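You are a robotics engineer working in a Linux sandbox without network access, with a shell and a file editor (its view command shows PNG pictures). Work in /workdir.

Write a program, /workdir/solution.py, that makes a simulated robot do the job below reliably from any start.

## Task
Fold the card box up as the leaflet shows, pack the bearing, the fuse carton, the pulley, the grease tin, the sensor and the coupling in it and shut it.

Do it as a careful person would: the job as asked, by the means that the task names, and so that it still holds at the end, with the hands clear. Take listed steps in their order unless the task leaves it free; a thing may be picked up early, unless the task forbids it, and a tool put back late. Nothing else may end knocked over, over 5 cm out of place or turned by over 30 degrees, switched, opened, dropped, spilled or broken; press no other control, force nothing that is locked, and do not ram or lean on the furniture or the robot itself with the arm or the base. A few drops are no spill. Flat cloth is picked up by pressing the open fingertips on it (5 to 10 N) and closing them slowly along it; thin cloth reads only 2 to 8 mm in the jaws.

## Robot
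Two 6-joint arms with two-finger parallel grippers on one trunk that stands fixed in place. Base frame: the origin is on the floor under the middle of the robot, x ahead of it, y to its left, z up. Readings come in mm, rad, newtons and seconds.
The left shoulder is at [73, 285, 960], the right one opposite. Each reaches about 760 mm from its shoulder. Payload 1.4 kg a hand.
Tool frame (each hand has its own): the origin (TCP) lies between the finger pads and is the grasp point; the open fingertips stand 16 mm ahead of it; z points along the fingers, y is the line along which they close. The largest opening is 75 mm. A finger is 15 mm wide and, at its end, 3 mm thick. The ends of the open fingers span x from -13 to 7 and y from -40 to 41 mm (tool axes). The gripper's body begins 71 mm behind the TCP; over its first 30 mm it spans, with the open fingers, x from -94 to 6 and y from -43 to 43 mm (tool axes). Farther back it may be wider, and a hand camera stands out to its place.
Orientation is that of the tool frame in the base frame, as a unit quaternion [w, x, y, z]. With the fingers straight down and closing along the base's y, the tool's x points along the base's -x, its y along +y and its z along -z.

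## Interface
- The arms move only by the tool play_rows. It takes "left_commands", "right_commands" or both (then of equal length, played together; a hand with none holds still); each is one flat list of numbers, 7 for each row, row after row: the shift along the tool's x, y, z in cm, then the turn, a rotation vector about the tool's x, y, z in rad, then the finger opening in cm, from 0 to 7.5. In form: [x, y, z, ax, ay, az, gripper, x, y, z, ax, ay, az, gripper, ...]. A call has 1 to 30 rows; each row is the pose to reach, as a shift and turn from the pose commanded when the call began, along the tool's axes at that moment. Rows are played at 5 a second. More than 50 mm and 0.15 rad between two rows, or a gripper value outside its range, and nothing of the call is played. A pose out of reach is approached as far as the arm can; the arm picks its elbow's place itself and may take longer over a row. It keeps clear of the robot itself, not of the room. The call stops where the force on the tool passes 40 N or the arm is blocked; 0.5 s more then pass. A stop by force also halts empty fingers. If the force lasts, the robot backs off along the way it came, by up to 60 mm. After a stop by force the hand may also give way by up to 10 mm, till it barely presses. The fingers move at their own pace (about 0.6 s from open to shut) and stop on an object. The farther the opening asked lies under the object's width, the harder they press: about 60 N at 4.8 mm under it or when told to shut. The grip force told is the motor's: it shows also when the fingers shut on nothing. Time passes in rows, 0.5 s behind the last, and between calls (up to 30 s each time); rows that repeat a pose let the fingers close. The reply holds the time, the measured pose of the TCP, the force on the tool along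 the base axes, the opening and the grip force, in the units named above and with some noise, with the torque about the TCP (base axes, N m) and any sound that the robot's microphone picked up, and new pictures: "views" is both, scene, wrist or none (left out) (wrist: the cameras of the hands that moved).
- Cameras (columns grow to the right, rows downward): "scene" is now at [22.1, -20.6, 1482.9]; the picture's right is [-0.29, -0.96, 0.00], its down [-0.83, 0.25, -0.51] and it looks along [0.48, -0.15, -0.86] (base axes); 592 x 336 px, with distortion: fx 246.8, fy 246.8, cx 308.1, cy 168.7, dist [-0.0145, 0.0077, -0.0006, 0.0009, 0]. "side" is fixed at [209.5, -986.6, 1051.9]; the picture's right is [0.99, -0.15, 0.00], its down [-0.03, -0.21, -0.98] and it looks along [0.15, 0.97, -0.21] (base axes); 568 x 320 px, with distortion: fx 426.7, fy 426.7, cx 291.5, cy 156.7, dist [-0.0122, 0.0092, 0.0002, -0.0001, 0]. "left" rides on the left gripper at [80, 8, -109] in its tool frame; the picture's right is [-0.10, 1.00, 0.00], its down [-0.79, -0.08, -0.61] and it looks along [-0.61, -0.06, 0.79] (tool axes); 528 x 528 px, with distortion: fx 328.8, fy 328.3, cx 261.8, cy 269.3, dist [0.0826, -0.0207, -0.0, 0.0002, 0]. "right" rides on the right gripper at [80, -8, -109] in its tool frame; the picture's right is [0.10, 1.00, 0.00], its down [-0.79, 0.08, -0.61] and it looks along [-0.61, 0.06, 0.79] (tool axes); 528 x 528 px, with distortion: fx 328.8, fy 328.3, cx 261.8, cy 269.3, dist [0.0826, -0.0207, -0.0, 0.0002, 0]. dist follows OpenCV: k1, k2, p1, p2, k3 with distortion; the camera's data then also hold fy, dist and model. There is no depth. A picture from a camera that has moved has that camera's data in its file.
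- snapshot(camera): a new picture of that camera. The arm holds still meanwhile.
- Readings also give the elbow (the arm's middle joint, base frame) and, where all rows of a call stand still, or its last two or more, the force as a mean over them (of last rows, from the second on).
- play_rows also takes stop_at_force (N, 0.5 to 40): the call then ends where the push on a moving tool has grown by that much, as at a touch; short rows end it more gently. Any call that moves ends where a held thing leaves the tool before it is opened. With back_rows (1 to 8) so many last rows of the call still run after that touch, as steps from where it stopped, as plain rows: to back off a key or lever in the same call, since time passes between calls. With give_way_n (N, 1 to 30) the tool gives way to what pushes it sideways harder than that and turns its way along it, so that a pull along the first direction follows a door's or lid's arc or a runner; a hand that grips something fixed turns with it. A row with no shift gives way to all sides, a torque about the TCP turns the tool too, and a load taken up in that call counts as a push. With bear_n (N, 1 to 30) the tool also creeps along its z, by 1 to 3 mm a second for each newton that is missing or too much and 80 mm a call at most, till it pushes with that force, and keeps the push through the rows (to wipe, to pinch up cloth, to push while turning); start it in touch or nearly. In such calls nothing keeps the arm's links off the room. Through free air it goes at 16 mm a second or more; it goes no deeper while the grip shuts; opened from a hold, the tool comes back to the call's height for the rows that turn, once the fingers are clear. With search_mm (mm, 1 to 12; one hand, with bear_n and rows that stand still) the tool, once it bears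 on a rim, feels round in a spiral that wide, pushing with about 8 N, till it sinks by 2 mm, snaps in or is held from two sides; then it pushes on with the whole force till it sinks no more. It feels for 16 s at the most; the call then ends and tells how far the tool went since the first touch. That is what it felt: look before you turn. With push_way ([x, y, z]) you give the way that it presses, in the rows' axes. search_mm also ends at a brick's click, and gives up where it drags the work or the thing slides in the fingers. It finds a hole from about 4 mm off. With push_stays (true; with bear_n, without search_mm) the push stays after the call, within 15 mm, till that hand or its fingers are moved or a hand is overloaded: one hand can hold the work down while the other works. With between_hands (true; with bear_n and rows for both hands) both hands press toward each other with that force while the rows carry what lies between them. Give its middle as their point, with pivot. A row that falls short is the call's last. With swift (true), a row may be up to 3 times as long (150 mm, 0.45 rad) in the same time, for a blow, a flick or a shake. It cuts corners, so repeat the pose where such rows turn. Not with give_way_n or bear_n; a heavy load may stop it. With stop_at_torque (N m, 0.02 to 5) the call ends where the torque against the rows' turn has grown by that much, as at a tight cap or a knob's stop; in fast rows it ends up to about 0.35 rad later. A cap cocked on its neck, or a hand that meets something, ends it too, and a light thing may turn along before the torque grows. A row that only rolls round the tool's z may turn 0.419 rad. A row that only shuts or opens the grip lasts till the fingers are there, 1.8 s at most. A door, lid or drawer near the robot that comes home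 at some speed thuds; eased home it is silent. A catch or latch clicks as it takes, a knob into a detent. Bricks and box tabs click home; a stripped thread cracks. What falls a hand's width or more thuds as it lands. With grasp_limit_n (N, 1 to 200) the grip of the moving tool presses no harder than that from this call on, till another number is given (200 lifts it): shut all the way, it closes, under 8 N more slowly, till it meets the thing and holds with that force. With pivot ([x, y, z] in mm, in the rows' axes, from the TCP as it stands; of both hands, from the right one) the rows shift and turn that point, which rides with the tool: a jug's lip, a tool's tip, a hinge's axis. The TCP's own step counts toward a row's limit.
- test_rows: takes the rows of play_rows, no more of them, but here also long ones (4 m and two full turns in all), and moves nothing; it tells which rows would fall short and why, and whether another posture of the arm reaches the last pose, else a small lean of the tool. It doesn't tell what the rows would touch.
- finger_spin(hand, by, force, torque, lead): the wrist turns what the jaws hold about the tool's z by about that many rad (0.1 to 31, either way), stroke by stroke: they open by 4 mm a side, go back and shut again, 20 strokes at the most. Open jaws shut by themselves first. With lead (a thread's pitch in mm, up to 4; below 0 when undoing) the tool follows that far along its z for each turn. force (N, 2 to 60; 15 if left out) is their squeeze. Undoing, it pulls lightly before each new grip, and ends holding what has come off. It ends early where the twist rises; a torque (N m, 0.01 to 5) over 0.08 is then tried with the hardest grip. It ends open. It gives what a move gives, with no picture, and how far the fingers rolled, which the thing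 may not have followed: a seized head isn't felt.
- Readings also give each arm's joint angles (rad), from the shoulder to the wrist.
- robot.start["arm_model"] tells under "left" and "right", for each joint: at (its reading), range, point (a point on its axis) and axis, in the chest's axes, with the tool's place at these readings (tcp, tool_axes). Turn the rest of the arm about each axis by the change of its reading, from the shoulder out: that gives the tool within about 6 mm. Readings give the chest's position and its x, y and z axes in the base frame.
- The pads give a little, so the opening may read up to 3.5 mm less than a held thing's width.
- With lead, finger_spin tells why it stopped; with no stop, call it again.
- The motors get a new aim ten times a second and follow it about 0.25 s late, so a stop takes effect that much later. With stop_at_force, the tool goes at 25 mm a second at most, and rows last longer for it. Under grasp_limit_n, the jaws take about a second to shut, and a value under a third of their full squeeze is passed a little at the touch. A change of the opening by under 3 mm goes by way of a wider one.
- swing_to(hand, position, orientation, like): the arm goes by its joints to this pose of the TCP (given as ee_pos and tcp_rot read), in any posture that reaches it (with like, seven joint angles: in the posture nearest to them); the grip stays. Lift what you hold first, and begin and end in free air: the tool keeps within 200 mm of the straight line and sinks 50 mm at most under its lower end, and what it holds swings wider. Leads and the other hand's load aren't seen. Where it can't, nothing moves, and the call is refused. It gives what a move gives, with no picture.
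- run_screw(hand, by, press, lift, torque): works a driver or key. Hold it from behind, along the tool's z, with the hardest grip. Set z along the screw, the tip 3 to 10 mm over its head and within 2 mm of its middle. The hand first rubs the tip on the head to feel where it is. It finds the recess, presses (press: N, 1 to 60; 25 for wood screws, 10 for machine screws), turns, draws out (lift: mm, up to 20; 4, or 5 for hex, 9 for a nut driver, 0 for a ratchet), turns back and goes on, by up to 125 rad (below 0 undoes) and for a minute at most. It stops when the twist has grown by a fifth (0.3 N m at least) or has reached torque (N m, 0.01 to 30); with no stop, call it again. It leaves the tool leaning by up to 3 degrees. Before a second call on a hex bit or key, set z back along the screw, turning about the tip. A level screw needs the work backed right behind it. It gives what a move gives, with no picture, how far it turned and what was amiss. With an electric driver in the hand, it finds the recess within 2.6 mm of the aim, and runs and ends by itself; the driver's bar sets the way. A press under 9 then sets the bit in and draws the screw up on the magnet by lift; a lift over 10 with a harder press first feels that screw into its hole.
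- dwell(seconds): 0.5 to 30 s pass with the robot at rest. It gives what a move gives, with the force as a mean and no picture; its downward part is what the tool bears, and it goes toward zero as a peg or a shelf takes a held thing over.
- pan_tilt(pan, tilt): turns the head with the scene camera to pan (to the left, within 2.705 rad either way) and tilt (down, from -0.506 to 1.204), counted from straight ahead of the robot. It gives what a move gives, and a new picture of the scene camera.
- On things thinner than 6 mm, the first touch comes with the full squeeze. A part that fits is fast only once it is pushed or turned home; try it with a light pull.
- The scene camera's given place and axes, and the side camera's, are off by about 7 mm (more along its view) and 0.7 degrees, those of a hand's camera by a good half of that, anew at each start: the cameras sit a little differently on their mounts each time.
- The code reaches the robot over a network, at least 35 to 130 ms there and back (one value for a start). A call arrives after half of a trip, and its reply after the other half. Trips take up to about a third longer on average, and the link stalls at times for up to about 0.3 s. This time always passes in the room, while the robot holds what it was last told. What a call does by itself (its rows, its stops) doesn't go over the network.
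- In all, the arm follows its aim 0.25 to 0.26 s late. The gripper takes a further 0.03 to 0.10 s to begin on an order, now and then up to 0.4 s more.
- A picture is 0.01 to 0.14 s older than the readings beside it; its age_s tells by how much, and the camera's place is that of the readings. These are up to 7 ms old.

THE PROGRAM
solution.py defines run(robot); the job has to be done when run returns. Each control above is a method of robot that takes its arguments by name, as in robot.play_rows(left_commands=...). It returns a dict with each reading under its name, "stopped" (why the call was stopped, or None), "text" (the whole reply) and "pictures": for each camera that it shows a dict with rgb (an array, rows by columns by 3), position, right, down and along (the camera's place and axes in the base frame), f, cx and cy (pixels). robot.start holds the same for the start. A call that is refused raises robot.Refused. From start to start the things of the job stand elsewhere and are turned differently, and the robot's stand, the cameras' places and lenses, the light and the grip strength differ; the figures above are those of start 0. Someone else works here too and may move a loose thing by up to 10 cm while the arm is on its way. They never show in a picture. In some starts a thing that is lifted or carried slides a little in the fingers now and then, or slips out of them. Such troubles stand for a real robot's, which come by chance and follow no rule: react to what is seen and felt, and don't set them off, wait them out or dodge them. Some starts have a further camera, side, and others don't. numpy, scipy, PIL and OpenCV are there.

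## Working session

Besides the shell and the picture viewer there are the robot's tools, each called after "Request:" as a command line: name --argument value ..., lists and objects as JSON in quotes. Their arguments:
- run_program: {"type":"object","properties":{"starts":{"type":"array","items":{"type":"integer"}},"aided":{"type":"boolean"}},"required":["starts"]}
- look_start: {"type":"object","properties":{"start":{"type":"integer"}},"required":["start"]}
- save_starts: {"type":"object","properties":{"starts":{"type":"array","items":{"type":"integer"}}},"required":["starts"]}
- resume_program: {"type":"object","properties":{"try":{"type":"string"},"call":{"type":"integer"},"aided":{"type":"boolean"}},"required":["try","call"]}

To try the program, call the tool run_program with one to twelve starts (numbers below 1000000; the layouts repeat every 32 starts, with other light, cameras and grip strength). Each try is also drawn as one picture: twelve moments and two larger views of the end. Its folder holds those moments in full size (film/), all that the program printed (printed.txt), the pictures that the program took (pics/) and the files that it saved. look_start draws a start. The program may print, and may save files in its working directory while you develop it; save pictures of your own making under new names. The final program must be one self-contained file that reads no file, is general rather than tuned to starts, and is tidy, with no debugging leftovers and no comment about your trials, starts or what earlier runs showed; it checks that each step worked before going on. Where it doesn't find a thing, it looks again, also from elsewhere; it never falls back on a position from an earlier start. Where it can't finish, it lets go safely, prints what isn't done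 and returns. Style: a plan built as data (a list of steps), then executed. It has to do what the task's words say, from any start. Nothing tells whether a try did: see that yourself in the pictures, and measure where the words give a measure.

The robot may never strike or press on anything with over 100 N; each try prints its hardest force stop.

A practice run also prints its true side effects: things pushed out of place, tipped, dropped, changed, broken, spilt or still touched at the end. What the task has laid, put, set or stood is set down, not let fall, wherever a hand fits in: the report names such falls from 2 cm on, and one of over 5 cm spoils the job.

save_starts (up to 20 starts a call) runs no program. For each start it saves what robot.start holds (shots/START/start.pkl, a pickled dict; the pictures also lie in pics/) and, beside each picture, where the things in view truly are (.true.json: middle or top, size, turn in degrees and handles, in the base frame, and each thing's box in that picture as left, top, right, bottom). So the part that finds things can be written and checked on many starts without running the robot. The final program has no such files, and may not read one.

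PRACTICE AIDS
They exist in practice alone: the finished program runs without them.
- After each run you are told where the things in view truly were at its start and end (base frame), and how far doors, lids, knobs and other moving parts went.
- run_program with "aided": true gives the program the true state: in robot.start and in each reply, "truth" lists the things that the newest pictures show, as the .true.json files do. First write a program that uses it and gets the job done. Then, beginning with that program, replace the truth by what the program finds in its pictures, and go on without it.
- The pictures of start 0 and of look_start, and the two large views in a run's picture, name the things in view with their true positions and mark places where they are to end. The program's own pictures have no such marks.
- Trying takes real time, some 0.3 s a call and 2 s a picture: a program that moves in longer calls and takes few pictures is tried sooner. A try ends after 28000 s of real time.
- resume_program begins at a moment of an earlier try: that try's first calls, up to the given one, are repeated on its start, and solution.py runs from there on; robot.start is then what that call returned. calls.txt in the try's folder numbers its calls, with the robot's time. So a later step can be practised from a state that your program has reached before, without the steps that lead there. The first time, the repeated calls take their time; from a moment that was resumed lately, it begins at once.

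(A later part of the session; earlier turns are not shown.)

```bash
cd /workdir; cat src/h_look.py src/j_pack.py src/k_plan.py
```

```text
# ---------------------------------------------------------------------------------------------
# Looking
# ---------------------------------------------------------------------------------------------
CAMERA = vec(80, 0, -109)   # a hand camera's place, tool frame
GAZE = 12.7                 # degrees from the fingers to the middle of the part of its picture that the hand leaves free


class Moved(Trouble):
    """Something is not where it was seen last."""


class Lookout:
    def __init__(self, cell):
        self.cell, self.world = cell, cell.world
        self.tray = None

    def picture(self, camera):
        """A picture taken with the camera at rest."""
        arm = self.cell.arms.get(camera)
        for _ in range(3):
            before = arm and arm.q
            data = self.cell.call('snapshot', camera=camera)['pictures'][camera]
            if not arm or arm.lag(before, arm.q - before) < 1:
                break
            self.cell.wait(.5)
        return Picture(camera, data, self.cell.arms)

    def viewpoints(self, hand, targets):
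        """Places from which a hand's camera looks at one of some points (box frame): joint angles, camera place and tool axes."""
        cell, arm = self.cell, self.cell.arms[hand]
        which, azimuth, slope, roll = grid(range(len(targets)), range(0, 360, 30), (8, 28, 48), range(0, 360, 30))
        ray = -vec(cos(azimuth) * sin(slope), sin(azimuth) * sin(slope), cos(slope))
        R, eye = aim(ray, rz(roll) @ EX) @ ry(GAZE), np.array(targets)[which.astype(int)] - 275 * ray
        q, margin = arm.joints(*cell.to_base(eye + R @ (TIP - CAMERA), R))
        good = self.world.random.permutation(np.flatnonzero(margin > .15))[:130]
        balls = arm.body(q[good], 75)
        good = good[np.min([cell.room(balls), cell.card_room(balls), gap(balls, cell.arms[OTHER[hand]].body()) - 15], 0) > 35]
        return q[good], eye[good], R[good]

    def insight(self, eye, R):
        """How the edges that a hand's camera would see shift with the box's place and folds."""
        angles = self.world.angles()
        edges = contours(eye, angles)
        x, y, z = ((edges.p - eye) @ R @ ry(-GAZE)).T
        gain = edges.across * col((abs(x) < .3 * z) * (abs(y) < .65 * z) * 200 / np.maximum(z, 200) / (1 + edges.on_card))
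        return np.c_[gain[:, :2], np.cross(edges.p, gain)[:, 2], fold_slopes(edges, gain, angles)]

    def go_and_look(self, hand, choices):
        """A picture from the first of some joint angles that the hand can get to."""
        for q in choices[:4]:
            try:
                self.cell.travel(hand, q, 75.)
                return [self.picture(hand)]
            except NoWay:
                continue
        return []

    def inspect(self, hand, folds):
        """A picture from where a hand's camera tells most about the box's place and some folds."""
        angles, state = self.world.angles(), slice(PLACE.start, ANGLE.stop)
        targets = [vec(0, 0, 25), *(on_panel(fold, angles, *np.mean(PANELS[fold][3], 0)) for fold in folds[:2])]
        q, eye, R = self.viewpoints(hand, targets)
        known, wanted = np.linalg.inv(self.world.P[state, state]), [0, 1, 2, *(3 + FOLDS.index(fold) for fold in 2 * list(folds))]
        doubts = [np.log(np.diag(np.linalg.inv(known + J.T @ J / 4))[wanted]).sum() for J in map(self.insight, eye[:50], R)]
        return self.go_and_look(hand, q[np.argsort(doubts + np.abs(q[:50] - self.cell.arms[hand].goal).max(1) / 2)])

    def find_box(self, pic):
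        """Fit the box to a picture of the head camera, searching the table for it if need be."""
        world, x, P = self.world, self.world.x.copy(), self.world.P.copy()
        best = (*world.fit(pic), world.x, world.P)
        if best[0] < 60 or best[1] < .72:
            world.x, world.P = x, P
            world.locate(pic, np.arange(-180, 180, 4.))
            world.locate(pic, world.pose[2] + np.arange(-6, 7, 2.))
            world.forget(PLACE, [10, 10, .05])
            best = max(best, (*world.fit(pic), world.x, world.P), key=lambda fit: fit[0] * (fit[1] - .4))
        count, share, world.x, world.P = best
        return count >= 60 and share > .55

    def overview(self):
        """A picture of the head camera, with the arms out of the way, to which the box has been fitted."""
        for _ in range(3):
            self.cell.park(*HANDS)
            scene = self.picture('scene')
            if self.find_box(scene):
                return scene
            self.cell.wait(3)
        raise Trouble('the box is not to be seen on the table')

    def set_down(self, point):
        """The point of the box's base, the tray or the table that lies under a point."""
        foot = vec(*point[:2], TABLE)
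        if (abs(self.cell.to_box(foot, rz(0))[0][:2]) < (90, 76)).all():
            return foot + CARD * EZ
        return foot + TRAY_FLOOR * EZ * (not self.tray or (abs((foot - self.tray.foot) @ rz(self.tray.yaw))[:2] < TRAY_SIZE / 2).all())

    def record(self, name, seen):
        """Note a part as packed if it is inside the box's walls, and else as lying about."""
        cell, foot = self.cell, self.cell.to_box(seen.foot, rz(0))[0]
        cell.lying.pop(name, None)
        cell.packed.pop(name, None)
        if (abs(foot[:2]) < (78, 62)).all():
            cell.packed[name] = Sighting(seen.score, foot, seen.yaw - self.world.pose[2])
        else:
            cell.lying[name] = seen

    def spot(self, pic, name, near, reach):
        """A sighting of a part within reach of a place, or None."""
        seen = find_part(self.world, pic, name, near, reach)
        if seen.score > .25 and reach > 30:
            seen = find_part(self.world, pic, name, self.set_down(seen.foot), 15)
        return seen if seen.score > .45 else None

    def sight(self, hand, name, last):
        """Where a hand that hovers over a part sees it."""
        pic = self.picture(hand)
        seen = self.spot(pic, name, last.foot, 25) or self.spot(pic, name, last.foot, 130)
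        if not seen:
            raise Moved(f'the {name} is not where it should be')
        return seen

    def search(self, name):
        """Look over the table with the hands for a part that the head does not see."""
        cell = self.cell
        for place in [cell.world.box()[1], *(vec(x, y, TABLE) for y in (-150, -350, 50, 250, -520) for x in (480, 280))]:
            hand = HANDS[int(place[1] < 150)]
            q, _, R = self.viewpoints(hand, [cell.to_box(place, rz(0))[0]])
            for pic in self.go_and_look(hand, q[np.argsort(R[:, 2, 2])]):
                cell.park(hand)
                if seen := self.spot(pic, name, self.set_down(place), 190):
                    self.record(name, seen)
                    if name in cell.packed:
                        raise Moved(f'the {name} lies in the box')
                    return
        raise Trouble(f'the {name} is not to be found')

    def take_stock(self, scene):
        """Find the parts outside the box, and the tray."""
        cell = self.cell
        for name in PARTS:
            if name not in cell.packed:
                last = cell.lying.pop(name, None)
                seen = last and self.spot(scene, name, last.foot, 15) or self.spot(scene, name, vec(450, -100, TABLE + TRAY_FLOOR), 520)
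                if seen:
                    self.record(name, seen)
        if self.tray or cell.lying:
            tray = find_tray(self.world, scene, self.tray.foot if self.tray else np.median([seen.foot for seen in cell.lying.values()], 0))
            if tray.score > .5 or not self.tray:
                self.tray = tray
            cell.blocks['tray'] = prism(self.tray.foot + rim(*TRAY_SIZE) @ rz(self.tray.yaw).T, 2, TABLE + TRAY_RIM, self.tray.yaw)

    def get_bearings(self):
        """Find everything on the table, before anything is touched."""
        cell, world = self.cell, self.world
        cell.park(*HANDS)
        cell.call('pan_tilt', pan=0., tilt=1.05)
        world.pose = 400, 100, -90
        scene = self.overview()
        self.take_stock(scene)
        known = [cell.to_base(EDGE_POINT, rz(0))[0]] + ([self.tray.foot + rim(*TRAY_SIZE) @ rz(self.tray.yaw).T] if self.tray else [])
        drawings = find_leaflet(world, scene, known)
        if len(drawings):
            cell.blocks['leaflet'] = prism(drawings, 30, TABLE + 275)

    def calibrate(self, count=9):
        """Learn each arm's true geometry from its views of the flat blank, in postures that differ as much as they can."""
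        cell, world = self.cell, self.world
        for hand in HANDS:
            q, eye, R = map(np.concatenate, zip(*(self.viewpoints(hand, [vec(x, y, 0) for x in (-90, 90)]) for y in (-110, 20, 190))))
            q = q[[np.abs(self.insight(*view)[:, :2]).sum() > 45 for view in zip(eye, R)]]
            stops = [q[np.abs(q - np.median(q, 0)).sum(1).argmin()]]
            while len(stops) < count:
                stops.append(q[cdist(q * [2, 2, 2, 1.5, 1.5, 1], np.array(stops) * [2, 2, 2, 1.5, 1.5, 1]).min(1).argmax()])
            pictures = []
            while stops:
                stops.sort(key=lambda stop: np.abs(stop - cell.arms[hand].goal).max())
                pictures += self.go_and_look(hand, [stops.pop(0)])
            cell.park(hand)
            world.fit_fingers(pictures)
            for pic in pictures:
                self.learn(pic)
        world.fit(self.picture('scene'))
        world.forget(RIG, np.full(RIG.stop, 1e-6))

    def learn(self, pic):
        """Fit a picture; if it does not fit, try again as though the box had been moved, or else leave it out."""
        world, x, P = self.world, self.world.x.copy(), self.world.P.copy()
        for shift in (0, 45):
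            if shift:
                world.forget(PLACE, [shift, shift, .15])
            count, share = world.fit(pic)
            if count > 25 and share > .8:
                return True
            world.x, world.P = x.copy(), P.copy()
        return False

    def survey(self, folds=()):
        """Measure the box's place and folds from the head and from both hands; some folds may have changed by much."""
        world = self.world
        doubt = lambda shift: world.doubt(shift, 2.5, **dict.fromkeys(folds, 7))
        doubt(10)
        before, pictures = world.pose, [self.overview()]
        self.take_stock(pictures[0])
        if not folds and (abs(world.pose - before) < 4).all() and not world.misfits(pictures):
            return
        for fold in folds[:2]:
            world.scan(pictures, fold)
        doubt(4)
        for hand in HANDS:
            pictures += self.inspect(hand, folds)
            self.cell.park(hand)
            world.fit(pictures[-1])
        for suspects in (folds, ()):
            folds = [fold for fold in FOLDS if fold in (*suspects, *world.misfits(pictures))]
            for fold in folds:
                world.scan(pictures, fold)
            if folds:
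                doubt(3)
                for pic in pictures[::-1]:
                    world.fit(pic)
        if not world.locked and all(abs(world.angles()[fold] - ROLLED[fold]) < 13 for fold in ('front', 'top', 'inner')):
            world.assume(**ROLLED)
            world.locked = list(ROLLED)

    def glance(self, hand):
        """Check from a hand that hovers over the box that it is still in its place, and measure that place anew."""
        world, before = self.world, self.world.pose
        for camera in (hand, 'scene'):
            x = world.x.copy()
            world.doubt(3, 1.5)
            count, share = world.fit(self.picture(camera))
            if count > 20 and share > .7 and (abs(world.pose - before) < (10, 10, 4)).all():
                return
            world.x = x
        if count > 20:
            raise Moved('the box is not where it was')


# ---------------------------------------------------------------------------------------------
# Packing
# ---------------------------------------------------------------------------------------------
GRASP_HEIGHT = 5.   # of the fingertips over what the part stands on
Grasp = namedtuple('Grasp', 'hand side tilt')


def raised(way, height, grip, pace=14.):
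    return way._replace(p=way.p + height * EZ, grip=grip, pace=pace)


class Packer:
    def __init__(self, cell, lookout, folder):
        self.cell, self.world, self.lookout, self.folder = cell, cell.world, lookout, folder

    def others(self, name):
        """Spheres of all the other parts, in the base frame."""
        return np.vstack([NOTHING, *(placed(part_balls(other), seen.foot, rz(seen.yaw)) for other, seen in self.cell.parts().items() if other != name)])

    def best(self, name, grasp, feet, yaws, cost, play):
        """The roomiest of many poses of a part (base frame) for a grasp with some play in the fingers: its price and waypoint."""
        cell, arm, others = self.cell, self.cell.arms[grasp.hand], self.others(name)
        R = rz(yaws + grasp.side) @ DOWN @ ry(grasp.tilt)
        tip = feet + (GRASP_HEIGHT + 5 * abs(sin(grasp.tilt))) * EZ + R[..., 2] * [7, 7, 0]
        way = Way(*cell.to_box(tip, R), min(PARTS[name][grasp.side % 180 == 0] + play, 75), pace=14)
        q, _, strain = cell.solve(grasp.hand, [way, raised(way, 30, 0), raised(way, 65, 0)])
        good = np.flatnonzero(np.isfinite(strain))
        good = good[np.argsort(cost[good] + strain[good])[:150]]
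        if not len(good):
            return np.inf, None
        balls, part = arm.body(q[:, good], way.grip), placed(part_balls(name), feet[good], rz(yaws[good]))
        room = np.min([gap(balls[0], others), gap(part, others) + 4, cell.room(balls, 2 * len(FINGER)).min(0), cell.card_room(balls, {}, ['base']).min(0)], 0)
        total = np.where(room > -1, cost[good] + strain[good] + np.square(np.maximum(10 - room, 0) / 6), np.inf)
        return total.min(), pick(way, good[total.argmin()])

    def slots(self, name, anywhere=False):
        """Poses for a part in the box (base frame), and what each costs."""
        part = PARTS[name]
        x, y = (range(-60, 61, 10), range(-40, 51, 10)) if anywhere else (part.slot[0] + vec(0, -4, 4), part.slot[1] + vec(0, -5, 5))
        x, y, yaw = grid(x, y, range(0, 360, 15 if part.length == part.width else 90 if anywhere else 10))
        half = np.abs(rim(part.length, part.width) @ inv(rz(yaw))).max(1)
        fits = (abs(x) + half[:, 0] < 82) & (y + half[:, 1] < 68) & (y - half[:, 1] > -55)
        cost = np.hypot(x - part.slot[0], y - part.slot[1]) / 20 + 2 * abs(sin(yaw)) * (part.length != part.width)
        return self.cell.to_base(vec(x, y, CARD)[fits], rz(0))[0], yaw[fits] + self.world.pose[2], cost[fits]

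    def spare_places(self, name):
        """Poses for a part on the tray or the table, nearer to the robot."""
        x, y, yaw = grid(range(300, 521, 30), range(-420, 0, 30), range(-90, 91, 30))
        feet = np.array([self.lookout.set_down(foot) for foot in vec(x, y, 0)])
        balls = placed(part_balls(name), feet, rz(yaw))
        inside = -np.max(balls[..., :3] @ self.cell.blocks['tray'][:-1, :3].T - self.cell.blocks['tray'][:-1, 3], (1, 2))
        free = ((inside > 30) | (prism_gap(balls, self.cell.blocks['tray']) > 20)) & (gap(balls, self.others(name)) > 22) & (x > 330)
        free &= card_gap(placed(balls - [*self.world.box()[1], 0], np.zeros(3), self.world.box()[0].T), self.world.angles()) > 50
        return feet[free], yaw[free], np.hypot(x - 400, y + 230)[free] / 200 + (inside[free] < 0)

    def plan(self, name, seen, places):
        """The best grasp to take a part from where it lies to one of some poses: price, grasp and the two waypoints."""
        disc = PARTS[name].length == PARTS[name].width
        turns, best = seen.yaw + np.arange(0, 360, 10 if disc else 360), (np.inf,)
        for tilt, hand, side in product((0, -10, 10, -20, 20, -28, -35, -42), HANDS[::-1], (0,) if disc else (0, 180, 90, 270)):
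            grasp, price = Grasp(hand, side, tilt), abs(tilt) / 30 + (side % 180) / 120
            if price + .2 < best[0]:
                first, take = self.best(name, grasp, seen.foot + 0 * col(turns), turns, 0 * turns, 30)
                if price + first < best[0]:
                    second, put = self.best(name, grasp, *places, 7)
                    best = min(best, (price + first + second, grasp, take, put), key=lambda plan: plan[0])
        return best

    def handiness(self):
        """How hard it is to reach the slots that are still empty, where the box lies."""
        return max(min(self.best(name, Grasp('right', 0, tilt), *self.slots(name), 7)[0] + abs(tilt) / 30 for tilt in (0, -20))
                   for name in PARTS if name not in self.cell.packed) + 1,

    def pack(self, name):
        """Take a part to its slot; one that lies too far off for that is first set down nearer."""
        cell = self.cell
        if name not in cell.lying:
            self.lookout.search(name)
        self.folder.station(self.handiness, 3.2)
        seen = cell.lying.pop(name)
        try:
            for _ in range(3):
                plans = (self.plan(name, seen, places()) for places in (partial(self.slots, name), partial(self.spare_places, name), partial(self.slots, name, True)))
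                _, grasp, take, put = next((plan for plan in plans if plan[0] < 4), (0, None, None, None))
                if not grasp:
                    raise Trouble(f'no hand can take the {name}')
                cell.park(OTHER[grasp.hand])
                cell.reach(grasp.hand, raised(take, 50, take.grip))
                planned, seen = seen, self.lookout.sight(grasp.hand, name, seen)
                if np.linalg.norm(seen.foot - planned.foot) < 8 and abs(sin(seen.yaw - planned.yaw)) < .2:
                    twist = rz((seen.yaw - planned.yaw + 90) % 180 - 90)
                    take = take._replace(p=take.p + (seen.foot - planned.foot) @ self.world.box()[0], R=twist @ take.R)
                    return self.transfer(name, grasp.hand, take, put)
            raise Moved(f'the {name} does not lie still')
        finally:
            if name not in cell.parts():
                cell.lying[name] = seen

    def transfer(self, name, hand, take, put):
        cell, arm = self.cell, self.cell.arms[hand]

        def check(moment):
            if arm.width < 12:
                raise Trouble(f'the {name} {moment}')

        cell.move({hand: [raised(take, 50, take.grip), raised(take, 14, take.grip)]})
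        cell.settle(hand)
        cell.move({hand: [raised(take, 0, take.grip, 5)]})
        cell.move({hand: [raised(take, 0, 0.)] * 5}, grasp_limit_n=30)
        self.note('took', hand, take)
        check('was missed')
        cell.load = hand
        cell.move({hand: [raised(take, 8, 0., 5), raised(take, 40, 0.)]})
        check('slipped out as it was lifted')
        cell.travel(hand, cell.joints(hand, raised(put, 65, 0.)), 0., part_balls(name))
        check('slipped out on the way')
        into_box = (abs(put.p[:2]) < 90).all()
        if into_box:
            self.lookout.glance(hand)
        cell.move({hand: [raised(put, 65, 0.), raised(put, 14, 0.)]})
        cell.settle(hand)
        cell.move({hand: [raised(put, -4, 0., 4)] * 2})
        self.note('put', hand, put)
        cell.load = None
        opened = max(put.grip, arm.width + 8)
        cell.move({hand: [*[raised(put, -2, opened)] * 2, raised(put, 25, opened, 8), raised(put, 65, opened), raised(put, 90, 75.)]}, grasp_limit_n=200)
        foot = cell.to_base(put.p - put.R[:, 2] * [7, 7, 0], put.R)[0]
        self.lookout.record(name, self.lookout.sight(hand, name, Sighting(0, self.lookout.set_down(foot), 0)))

    def note(self, *what):
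        pass


# ---------------------------------------------------------------------------------------------
# The plan. A step tells what to do, how to see that it is done, which folds it changes, and at
# which distances ahead and turns of the box the arms can do it.
# ---------------------------------------------------------------------------------------------
Step = namedtuple('Step', 'what action done folds homes tries', defaults=(4,))


def build_plan(cell, folder, packer):
    def past(least, *folds):
        return lambda: sum(cell.world.angles()[fold] for fold in folds) > least

    def rolled():
        return past(80, 'front')() and past(165, 'top', 'inner')()

    def shut():
        return past(78, 'back')() and past(173, 'back', 'lid')()

    def unless_shut(done):
        return lambda: done() or shut()

    ahead, before_front = [(400, -90), (420, -100), (380, -75)], [(440, -108), (455, -100), (440, -80)]
    plan = []
    for side, name in (('side_r', 'right'), ('side_l', 'left')):
        plan += [Step(f'lift the {name} side', partial(folder.pry, side, 49.2, 11, 44), past(12, side), [side], ahead),
                 Step(f'raise the {name} side', partial(folder.push, side), past(72, side), [side], ahead)]
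    for ear, name in (('ear_br', 'back right'), ('ear_fr', 'front right'), ('ear_fl', 'front left'), ('ear_bl', 'back left')):
        plan += [Step(f'fold the {name} ear in', partial(folder.twist, ear), unless_shut(past(72, ear)), [ear], [(400, -95), (385, -105), (420, -90)])]
    plan += [
        Step('lift the front wall', partial(folder.pry, 'front', 101.2, 9, 40), past(8, 'front'), ['front', 'top'], before_front),
        Step('raise the front wall', folder.curl, lambda: past(28, 'front')() and past(30, 'top', 'inner')(), ['front', 'top', 'inner'], before_front),
        Step('roll the front wall over the ears', folder.roll, rolled, ['front', 'top', 'inner'], before_front),
        Step('raise the back wall', folder.raise_back, past(28, 'back'), ['back', 'lid'], [(445, -50), (450, -30), (420, -120)]),
        Step('bend the right wing', partial(folder.wring, 'wing_r'), unless_shut(past(86, 'wing_r')), ['wing_r', 'back'], [(490, 52), (475, 60), (490, 165)]),
        Step('bend the left wing', partial(folder.wring, 'wing_l'), unless_shut(past(86, 'wing_l')), ['wing_l', 'back'], [(475, 125), (455, 140)]),
        Step('bend the tuck', folder.bend_tuck, unless_shut(past(52, 'tuck')), ['tuck', 'back'], [(440, 15), (410, 10), (460, 25)])]
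    plan += [Step(f'pack the {name}', partial(packer.pack, name), partial(cell.packed.__contains__, name), [], [(385, -10), (385, -35), (400, 15)], 6) for name in PARTS]
    return plan + [Step('shut the lid', folder.shut, shut, ['back', 'lid', 'tuck'], [(410, 20), (435, 15), (400, -35)])]


def execute(plan, cell, lookout, folder):
    """Work on the first step that is not done, and look at the outcome, till all are done."""
    failures = Counter()
    while step := next((step for step in plan if not step.done()), None):
        if failures[step.what] >= step.tries:
            raise Trouble(f'could not {step.what}')
        folder.homes, cell.heard = step.homes, ''
        try:
            step.action()
            failures[step.what] += 1
            folder.let_go()
        except Trouble as trouble:
            failures[step.what] += .3 if isinstance(trouble, (Slid, Moved)) else 1
            print(f'{step.what}: {trouble}')
            folder.withdraw()
        lookout.survey(step.folds)
```

```bash
cd /workdir; sed -n 1,360p src/i_fold.py
```

```text
# ---------------------------------------------------------------------------------------------
# Folding. Every fold is one hand's stroke while the other hand holds the base down. A stroke is
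# laid out for many tool orientations side by side, and the best one that the arms can make is taken.
# ---------------------------------------------------------------------------------------------
FLEX = .55          # mm that the fingertips give for each newton, unseen by the motors
MOMENT = 1.2        # N mm that it takes to fold a crease, for each mm of its length
CREASE_LENGTH = {'side': 146, 'ear': 43, 'front': 186, 'top': 179, 'inner': 179, 'back': 184, 'lid': 176, 'wing': 132, 'tuck': 165}
NO_FORCE = np.zeros(3)
FRONT = ['front', 'top', 'inner', 'ear_fl', 'ear_fr']
Stroke = namedtuple('Stroke', 'cost ways touching hold held', defaults=(None, None))
Stroke.__doc__ = """Candidates side by side, the panels they may touch, the other hand's kind of hold, and for how many waypoints it lasts."""
Holds = namedtuple('Holds', 'cost way balls told touching free')
FINGER_ENDS = fingers(0)[fingers(0)[:, 2] > 12] - [*TIP, 0]


def moment(fold):
    return MOMENT * CREASE_LENGTH[fold.split('_')[0]]


def rest(peak):
    """The angle to which a crease springs back once it has been folded this far."""
    return max(0, .55 * (peak - 11))


def leaning(toward, lean, camera):
    """Tool axes with the wrist leaning that many degrees toward a level direction."""
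    return aim(-(unit(toward) * col(sin(lean)) + EZ * col(cos(lean))), camera)


def finger_balls(p, R, grip):
    return placed(fingers(grip) - [*TIP, 0], p, R)


def extent(R, direction):
    """How far the shut fingertips reach from their middle in a direction."""
    return (apply(inv(R), direction) @ FINGER_ENDS[:, :3].T + FINGER_ENDS[:, 3]).max(-1)


def overlap(balls, panel, angles):
    """How far spheres that lie over a panel reach past its outer face."""
    R, t = panel_poses(angles)[panel]
    local, radius, (low, high) = (balls[..., :3] - t) @ R, balls[..., 3:], BOUNDS[NAMES.index(panel)]
    over = ((local[..., :2] > low[:2] - radius / 2) & (local[..., :2] < high[:2] + radius / 2)).all(-1)
    return np.where(over, local[..., 2] + radius[..., 0], -50).max(-1)


def pinching(hold):
    """Whether a hold pinches a wall, rather than pressing on the base."""
    return bool((abs(hold.p[..., 2] - 30) < 15).all())


class Slid(Trouble):
    """The box was slid in place of a step, which is to be begun anew."""


class Edge:
    """Waypoints for an open gripper that straddles a panel's free edge, with its outer pad on that edge."""

    def __init__(self, fold, angles, radius, places, stiffness):
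        self.fold, self.crease, self.radius = fold, Crease(fold, angles), radius
        self.place, self.flip, self.tilt = grid(places, (1, -1), (0, -10, 10, -20, 20, -30, 30, -38, 38))
        self.cost = np.square(self.tilt / stiffness) + abs(self.place - places[0]) / 100

    def axes(self, lean):
        return leaning(self.crease.out, lean, col(self.flip) * self.crease.along) @ ry(self.tilt)

    def pad(self, tip, lean, opening, force, folds, pace=9.):
        """The waypoint that puts the outer pad's tip at a point."""
        return Way(tip + opening / 2 * self.crease.way(180 - lean), self.axes(lean), opening, force, folds, pace)

    def way(self, angle, beyond, height, force, pace=8.):
        tip = self.crease.at(angle, self.radius, self.place) + beyond * self.crease.out
        tip[:, 2] = np.maximum(tip[:, 2] + height - CARD / 2, 0) + 5 * abs(sin(self.tilt))
        return self.pad(tip, 8, 48., force, {self.fold: angle}, pace)

    def lift(self, start, end, squeeze, sink):
        """The stroke from one angle to another; the pad's tip goes more and more beneath the edge."""
        return [self.way(angle, 0, -max(sink, np.clip(angle / 3 - 8, 0, 13)), np.interp(angle, (0, 9, 40, 80), (.3, 2, 2, 0)) * EZ
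                         - np.interp(angle, (29, 60), (squeeze, 1.25 * moment(self.fold) / self.radius)) * self.crease.out, 8 + angle / 8)
                for angle in start + (end - start) * np.linspace(0, 1, 4 + int(min(end, 50) / 6)) ** 1.5]


class Folder:
    def __init__(self, cell, lookout):
        self.cell, self.world, self.lookout = cell, cell.world, lookout
        self.homes = []                             # distances ahead and turns of the box that suit the present step
        self.holder, self.holding = None, None      # the hand that holds the base, and its waypoint
        self.hand, self.choice = None, None         # the hand that works, and which candidate it follows

    def presses(self, weight, hand):
        """Ways for a hand's shut fingers to press the base down, and what each costs."""
        arm = self.cell.arms[hand]
        Rb, tb = self.world.box()
        outward = (tb - arm.kin.foot) @ Rb
        x, y, tilt, lean, roll = grid((-54, -36, -18, 0, 18, 36, 54), (-44, -22, 0, 22, 44), (-10, 0, 12, 24, 34),
                                      (-26, -14, 0, 14, 26), (-90, -45, 0, 45, 90))
        R = about(EZ, np.arctan2(outward[1], outward[0])) @ ry(-tilt) @ rx(lean) @ rz(roll) @ DOWN
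        p, cost = vec(x, y, CARD + extent(R, -EZ)), np.hypot(x, y) / 250 + abs(tilt - 6) / 50 + abs(lean) / 50 + abs(roll) / 400
        if hand == self.holder and not pinching(self.holding):
            p[0], R[0], cost[0] = self.holding.p, self.holding.R, -.3
        return *self.bearable(hand, cost, Way(p, R, 0., -weight * EZ), .88), ['base']

    def bearable(self, hand, cost, press, most):
        """Presses with their force cut to a share of what the arm can exert there, and the cost of that."""
        arm, q = self.cell.arms[hand], self.cell.joints(hand, press)
        share = np.minimum(1, most * LAG / arm.lag(q, arm.bend(q, press.force @ self.world.box()[0].T)))
        return cost + 2 * (1 - share), press._replace(force=press.force * col(share))

    def pinches(self, walls, hand=None):
        """Ways to pinch one of the walls from above, and what each costs."""
        angles = self.world.angles()
        wall, place, flip, tilt = grid(range(len(walls)), (0, -25, 25, -45, 45), (1, -1), (0, -15, 15, -28, 28, -40, 40, -50, 50))
        middle, along, up = (np.array(part)[wall.astype(int)] for part in zip(*[
            (crease.at(angles[name], 30, 0) + 3.4 * EY * (name == 'front'), crease.along, crease.way(angles[name]))
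            for name in walls for crease in [Crease(name, angles)]]))
        pinch = Way(middle + col(place) * along, aim(-up, col(flip) * along) @ ry(tilt), 0., -5 * EZ + 0 * up)
        return np.square(tilt / 30) + abs(place) / 150 + wall / 5, pinch, [*walls, *FRONT]

    def corners(self, hand):
        """Ways to press on an end of the front wall's top, with the wrist leaning out of the lid's way."""
        side, lean, swing, roll = grid((1, -1), (30, 38, 46), (0, 20, 40), range(0, 360, 30))
        out = vec(side * cos(swing), -sin(swing), 0)
        R = leaning(out, lean, rz(roll) @ EY)
        ends = placed(FINGER_ENDS, 0 * out, R)
        lowest = ends[..., 2] - ends[..., 3]
        weight = np.exp(lowest.min(-1, keepdims=True) - lowest)
        touch = (col(weight) * ends[..., :3]).sum(1) / col(weight.sum(1))
        p = vec(side * 77 - touch[:, 0], -73.5 - touch[:, 1], 52.2 - lowest.min(-1))
        cost = swing / 60 + abs(lean - 36) / 40 + abs(sin(roll)) / 2
        return *self.bearable(hand, cost, Way(p, R, 0., vec(-1.5 * side, 2.5, -15)), .76), FRONT

    def holds(self, hand, kind, ways):
        """The holds of a kind that a hand can reach and keep during a stroke, best first."""
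        cell, (cost, hold, touching) = self.cell, kind(hand)
        q, push, strain = cell.solve(hand, [hold, self.braced(hold, max(ways, key=lambda way: np.hypot(*way.force[:2])))])
        good = np.flatnonzero(np.isfinite(strain))
        good = good[np.argsort(cost[good])]
        balls = cell.arms[hand].body(q[0, good], 30 * pinching(hold))
        return Holds(cost[good], pick(hold, good), balls, q[0, good] + push[1, good], touching, np.ones(len(good), bool))

    def fitting(self, hand, holds, some, ways):
        """Those of some holds that keep clear of the room, and of the card as a stroke folds it."""
        keep = (self.cell.room(holds.balls[some]) > 8) & (plate_gap(body(self.world.kin[hand], holds.told[some], 0)) > 10)
        for way in ways[::-3]:
            if keep.any():
                keep[keep] = self.cell.card_room(holds.balls[some[keep]], way.folds, holds.touching) > (9 if holds.way.p[0, 2] < 45 else 2)
        holds.free[some[~keep]] = False
        return some[keep]

    @staticmethod
    def steady(hold, ways):
        """Whether the base stays flat on the table under the held and the working force."""
        weight = -hold.force[..., 2:]
        centres = [(weight * hold.p[..., :2] - way.force[2] * way.p[:2] + way.force[:2] * way.p[2]) / (weight - way.force[2]) for way in ways]
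        return (np.abs(centres) < (82, 68)).all((0, -1)) | (hold.p[..., 2] > 20)

    @staticmethod
    def braced(hold, way):
        """The hold, leaning against the working hand's push."""
        return hold._replace(force=hold.force - .65 * way.force * [1, 1, 0])

    def workable(self, hand, cost, ways, touching):
        """The best few candidates of a stroke that this hand can make."""
        q, push, strain = self.cell.solve(hand, ways)
        cost = cost + strain + .3 * (hand == self.holder)
        order, found = np.argsort(cost)[:np.isfinite(cost).sum()], []
        while len(order) and len(found) < 14:
            some, order = order[:30], order[30:]
            found += list(some[self.cell.clear(hand, ways, q[:, some], push[:, some], touching)])
        return [(cost[i], hand, i, q[:, i], push[:, i]) for i in found]

    def choose(self, stroke):
        """The price, hand and candidate with which a stroke is best made, and the other hand's hold if it needs one."""
        (cost, ways, touching, kind, held), arms, holds, best = stroke, self.cell.arms, {}, (np.inf,)
        options = sorted((option for hand in HANDS for option in self.workable(hand, cost, ways, touching)), key=lambda o: o[0])
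        if options and not kind:
            return *options[0][:3], None
        for price, hand, i, q, push in options:
            other, these = OTHER[hand], [pick(way, i) for way in ways[:held]]
            if price + .25 > best[0]:
                break
            if other not in holds:
                holds[other] = self.holds(other, kind, these)
            choices = holds[other]
            swept = thinned(np.array([arms[hand].body(a, way.grip) for a, way in zip(q, these)]))
            commanded = thinned(np.array([body(arms[hand].kin, a, way.grip) for a, way in zip(q + push, these)]))
            left = np.flatnonzero(choices.free & self.steady(choices.way, these))
            left = left[gap(choices.balls[left][:, [-20, -17, -14, -13, -11, -10]], swept[swept[:, 3] > 14]) > 12]
            while len(left) and price + choices.cost[left[0]] < best[0]:
                some, left = left[:50], left[50:]
                some = some[gap(choices.balls[some, -40:], swept) > 12]
                some = self.fitting(other, choices, some, these)
                room = gap(choices.balls[some], swept)
                total = np.where(room > 12, price + choices.cost[some] + np.maximum(30 - room, 0) / 30, np.inf)
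                total[gap(body(arms[other].kin, choices.told[some], 0), commanded) < 9] = np.inf
                if len(some) and total.min() < best[0]:
                    best = total.min(), hand, i, pick(choices.way, some[total.argmin()])
        return best

    def hold(self, hand, way):
        """Press the base down with one hand's shut fingers."""
        cell = self.cell
        if hand == self.holder and np.allclose(way.p, self.holding.p) and np.allclose(way.R, self.holding.R):
            if way.force[2] != self.holding.force[2]:
                cell.move({hand: [way]})
        else:
            self.let_go()
            above = way._replace(p=way.p + (-55 * way.R[:, 2] if pinching(way) else 25 * EZ), grip=(30. + way.grip / 2) * pinching(way), force=NO_FORCE)
            if gap(cell.arms[OTHER[hand]].body(), cell.arms[hand].body(cell.joints(hand, way), 0)) < 50:
                cell.park(OTHER[hand])
            cell.reach(hand, above)
            cell.settle(hand)
            self.lookout.glance(hand)
            if pinching(way):
                cell.move({hand: [above._replace(p=way.p, pace=12), *[way._replace(force=NO_FORCE)] * 3, way]})
            else:
                cell.move({hand: [above._replace(p=way.p + 5 * EZ, pace=10), above._replace(p=way.p, pace=3), way._replace(force=-2 * EZ), way]})
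        self.holder, self.holding = hand, way

    def let_go(self):
        if self.holder:
            hand, way, self.holder = self.holder, self.holding._replace(force=NO_FORCE), None
            free, out = way._replace(grip=24. * pinching(way), pace=13), -55 * way.R[:, 2] if pinching(way) else 30 * EZ
            self.cell.move({hand: [way, free, free._replace(p=way.p + out / 8, force=EZ), free._replace(p=way.p + out)]})

    def withdraw(self):
        """Bring both hands clear of whatever they touch; a part that one of them holds is set down first."""
        cell = self.cell
        for hand in sorted(HANDS, key=lambda hand: hand == self.holder):
            arm = cell.arms[hand]
            try:
                here = Way(*cell.at(hand), arm.grip, pace=12)
                if hand == cell.load and arm.width > 12:
                    cell.move({hand: [here._replace(p=vec(*here.p[:2], 8), pace=5)]}, stop_at_force=12)
            except Trouble:
                pass
            try:
                here = Way(*cell.at(hand), min(arm.width + 12, 75) if arm.width > 1.5 else 0., pace=12)
                if hand == cell.load or cell.card_room(arm.body(arm.q)) < 8:
                    cell.move({hand: [here, here, here._replace(p=here.p - 45 * here.R[:, 2] + 20 * EZ)]}, grasp_limit_n=200)
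            except Trouble:
                pass
        self.holder = cell.load = None

    def on_base(self, weight):
        return partial(self.presses, weight)

    def begin(self, *strokes):
        """Make ready for the first of some strokes that can be made, sliding the box elsewhere if need be; tells which one."""
        def judge():
            for i, stroke in enumerate(strokes):
                best = self.choose(stroke)
                if np.isfinite(best[0]):
                    return best[0] + i / 3, i, *best[1:]
            return np.inf,

        _, i, hand, choice, hold = self.station(judge)
        self.engage(hand, choice, hold, strokes[i].ways[0])
        return i

    def engage(self, hand, choice, hold, first):
        """Take the hold, and bring the working hand to its first waypoint."""
        self.hand, self.choice, self.shift = hand, choice, np.zeros(3)
        if hold:
            self.hold(OTHER[hand], hold)
        else:
            self.let_go()
            self.cell.park(OTHER[hand])
        self.cell.reach(hand, pick(first, choice))
        self.cell.settle(hand)
        self.lookout.glance(hand)

    def station(self, judge, fair=2.6):
        """What a judge makes of a step where the box lies. If it goes much better elsewhere, the box is slid there instead."""
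        world, here, verdict = self.world, self.world.pose, judge()
        if verdict[0] < fair or not self.homes:
            return verdict
        walls = [wall for wall in ('front', 'side_r', 'side_l') if world.angles()[wall] > 70]
        poses, room, distance, before = self.cell.slides(bool(walls))
        off = np.min([np.hypot((poses[:, 0] - x) / 25, np.degrees(wrap(np.radians(poses[:, 2] - yaw))) / 10 * bool(walls)) for x, yaw in self.homes], 0)
        prices = off / 2 + distance / 600 + abs(poses[:, 1] - 90) / 250 + np.maximum(35 - room, 0) / 20
        best, found = (verdict[0] - .8, None), 0
        for _ in range(40):
            i = prices.argmin()
            if not np.isfinite(prices[i]) or found == 4:
                break
            world.pose = poses[i]
            price = judge()[0]
            best, found = min(best, (price + prices[i] / 3, i), key=lambda option: option[0]), found + np.isfinite(price) * (1 + (price < fair))
            prices[(abs(poses - poses[i]) < (20, 35, 10)).all(1)] = np.inf
        world.pose = here
        if best[1] is None:
            if np.isfinite(verdict[0]):
                return verdict
            raise Trouble('there is no place for the box where the arms can do it')
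        path = [best[1]]
        while before[path[0]] >= 0:
            path.insert(0, before[path[0]])
        path = np.vstack([here, poses[path[1:] or path]])
        path[:, 2] = np.unwrap(path[:, 2], period=360)
        path[1:-1] = (path[:-2] + path[1:-1] + path[2:]) / 3
        self.carry(path[1:], walls) if walls else self.drag(path[1:])
        raise Slid('the box had to be slid to a better place')

    def work(self, *ways):
        plan = {self.hand: [pick(way._replace(p=way.p + self.shift), self.choice) for way in ways]}
        if self.holder:
            plan[self.holder] = [self.braced(self.holding, way) for way in plan[self.hand]]
        self.cell.move(plan)

    def error(self, way):
        """How far the working fingertips are from a waypoint."""
        return self.cell.at(self.hand)[0] - pick(way, self.choice).p - self.shift

    def pry(self, fold, radius, squeeze, end):
        """Lift a panel that lies flat: a finger's pad presses on its free edge and takes it up by friction.

        A small lift comes first, which leaves a gap under the edge for a surer hold."""
        edge = Edge(fold, self.world.angles(), radius, (0, -20, 20), 16)
        out, small = edge.crease.out, np.degrees(13 / radius)
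        above = edge.way(0, 10, 30, NO_FORCE, 15)
        down = [edge.way(0, 8, 7, NO_FORCE, 12), edge.way(0, 8, 0, NO_FORCE, 2.3), edge.way(0, 8, 0, -2 * EZ), edge.way(0, 8, 0, -5 * EZ)]
        engage = [edge.way(0, 0, 0, -weight * EZ - push * out, 4) for weight, push in ((5, 2), (5, squeeze), (5, squeeze), (2, squeeze))]
        leave = [edge.way(end * .75, 0, -2, -3 * out, 15), edge.way(rest(end), 2, 0, NO_FORCE, 15), edge.way(rest(end), 9, 6, NO_FORCE, 15),
                 edge.way(rest(end), 9, 30, NO_FORCE, 15)]
        self.begin(Stroke(edge.cost, [above, *down, *engage, *edge.lift(0, end, squeeze, 0), *leave], [*carried_by(fold), 'base'], self.on_base(20)))
        primed = False
        for attempt in range(8):
            self.work(*down)
            self.feel_table(down[-1])
            lift = edge.lift(0, end if primed else small, squeeze, 0)
            self.work(*engage, *lift)
            self.note('pry', lift[-1])
            if self.error(lift[-1]) @ out < -22:
                self.work(*(edge.way(end, beyond, 12, NO_FORCE, 20) for beyond in (-25, 25)), above)
                primed = False
            elif primed:
                self.world.assume(**{fold: rest(end) * 49 / radius * 1.3})
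                return self.work(*leave)
            else:
                self.cell.call('dwell', seconds=3 + attempt)
                self.work(edge.way(small * .6, 0, 0, -3 * out), edge.way(0, 0, 2, NO_FORCE), down[0])
                primed = True
        raise Trouble(f'the edge of the {fold} keeps slipping')

    def feel_table(self, way):
        """Lower the stroke till the fingertips bear on the table, and take the height found for its level."""
        for _ in range(4):
            self.note('table', way)
            error = self.error(way)[2]
            if error > -2.2:
                break
            self.shift[2] += error - 1
            self.work(way, way)
        self.shift[2] += error + 1

    def reached(self, fold, force):
        """The angle to which the working fingers, as they stand and bend, have pushed a panel."""
```

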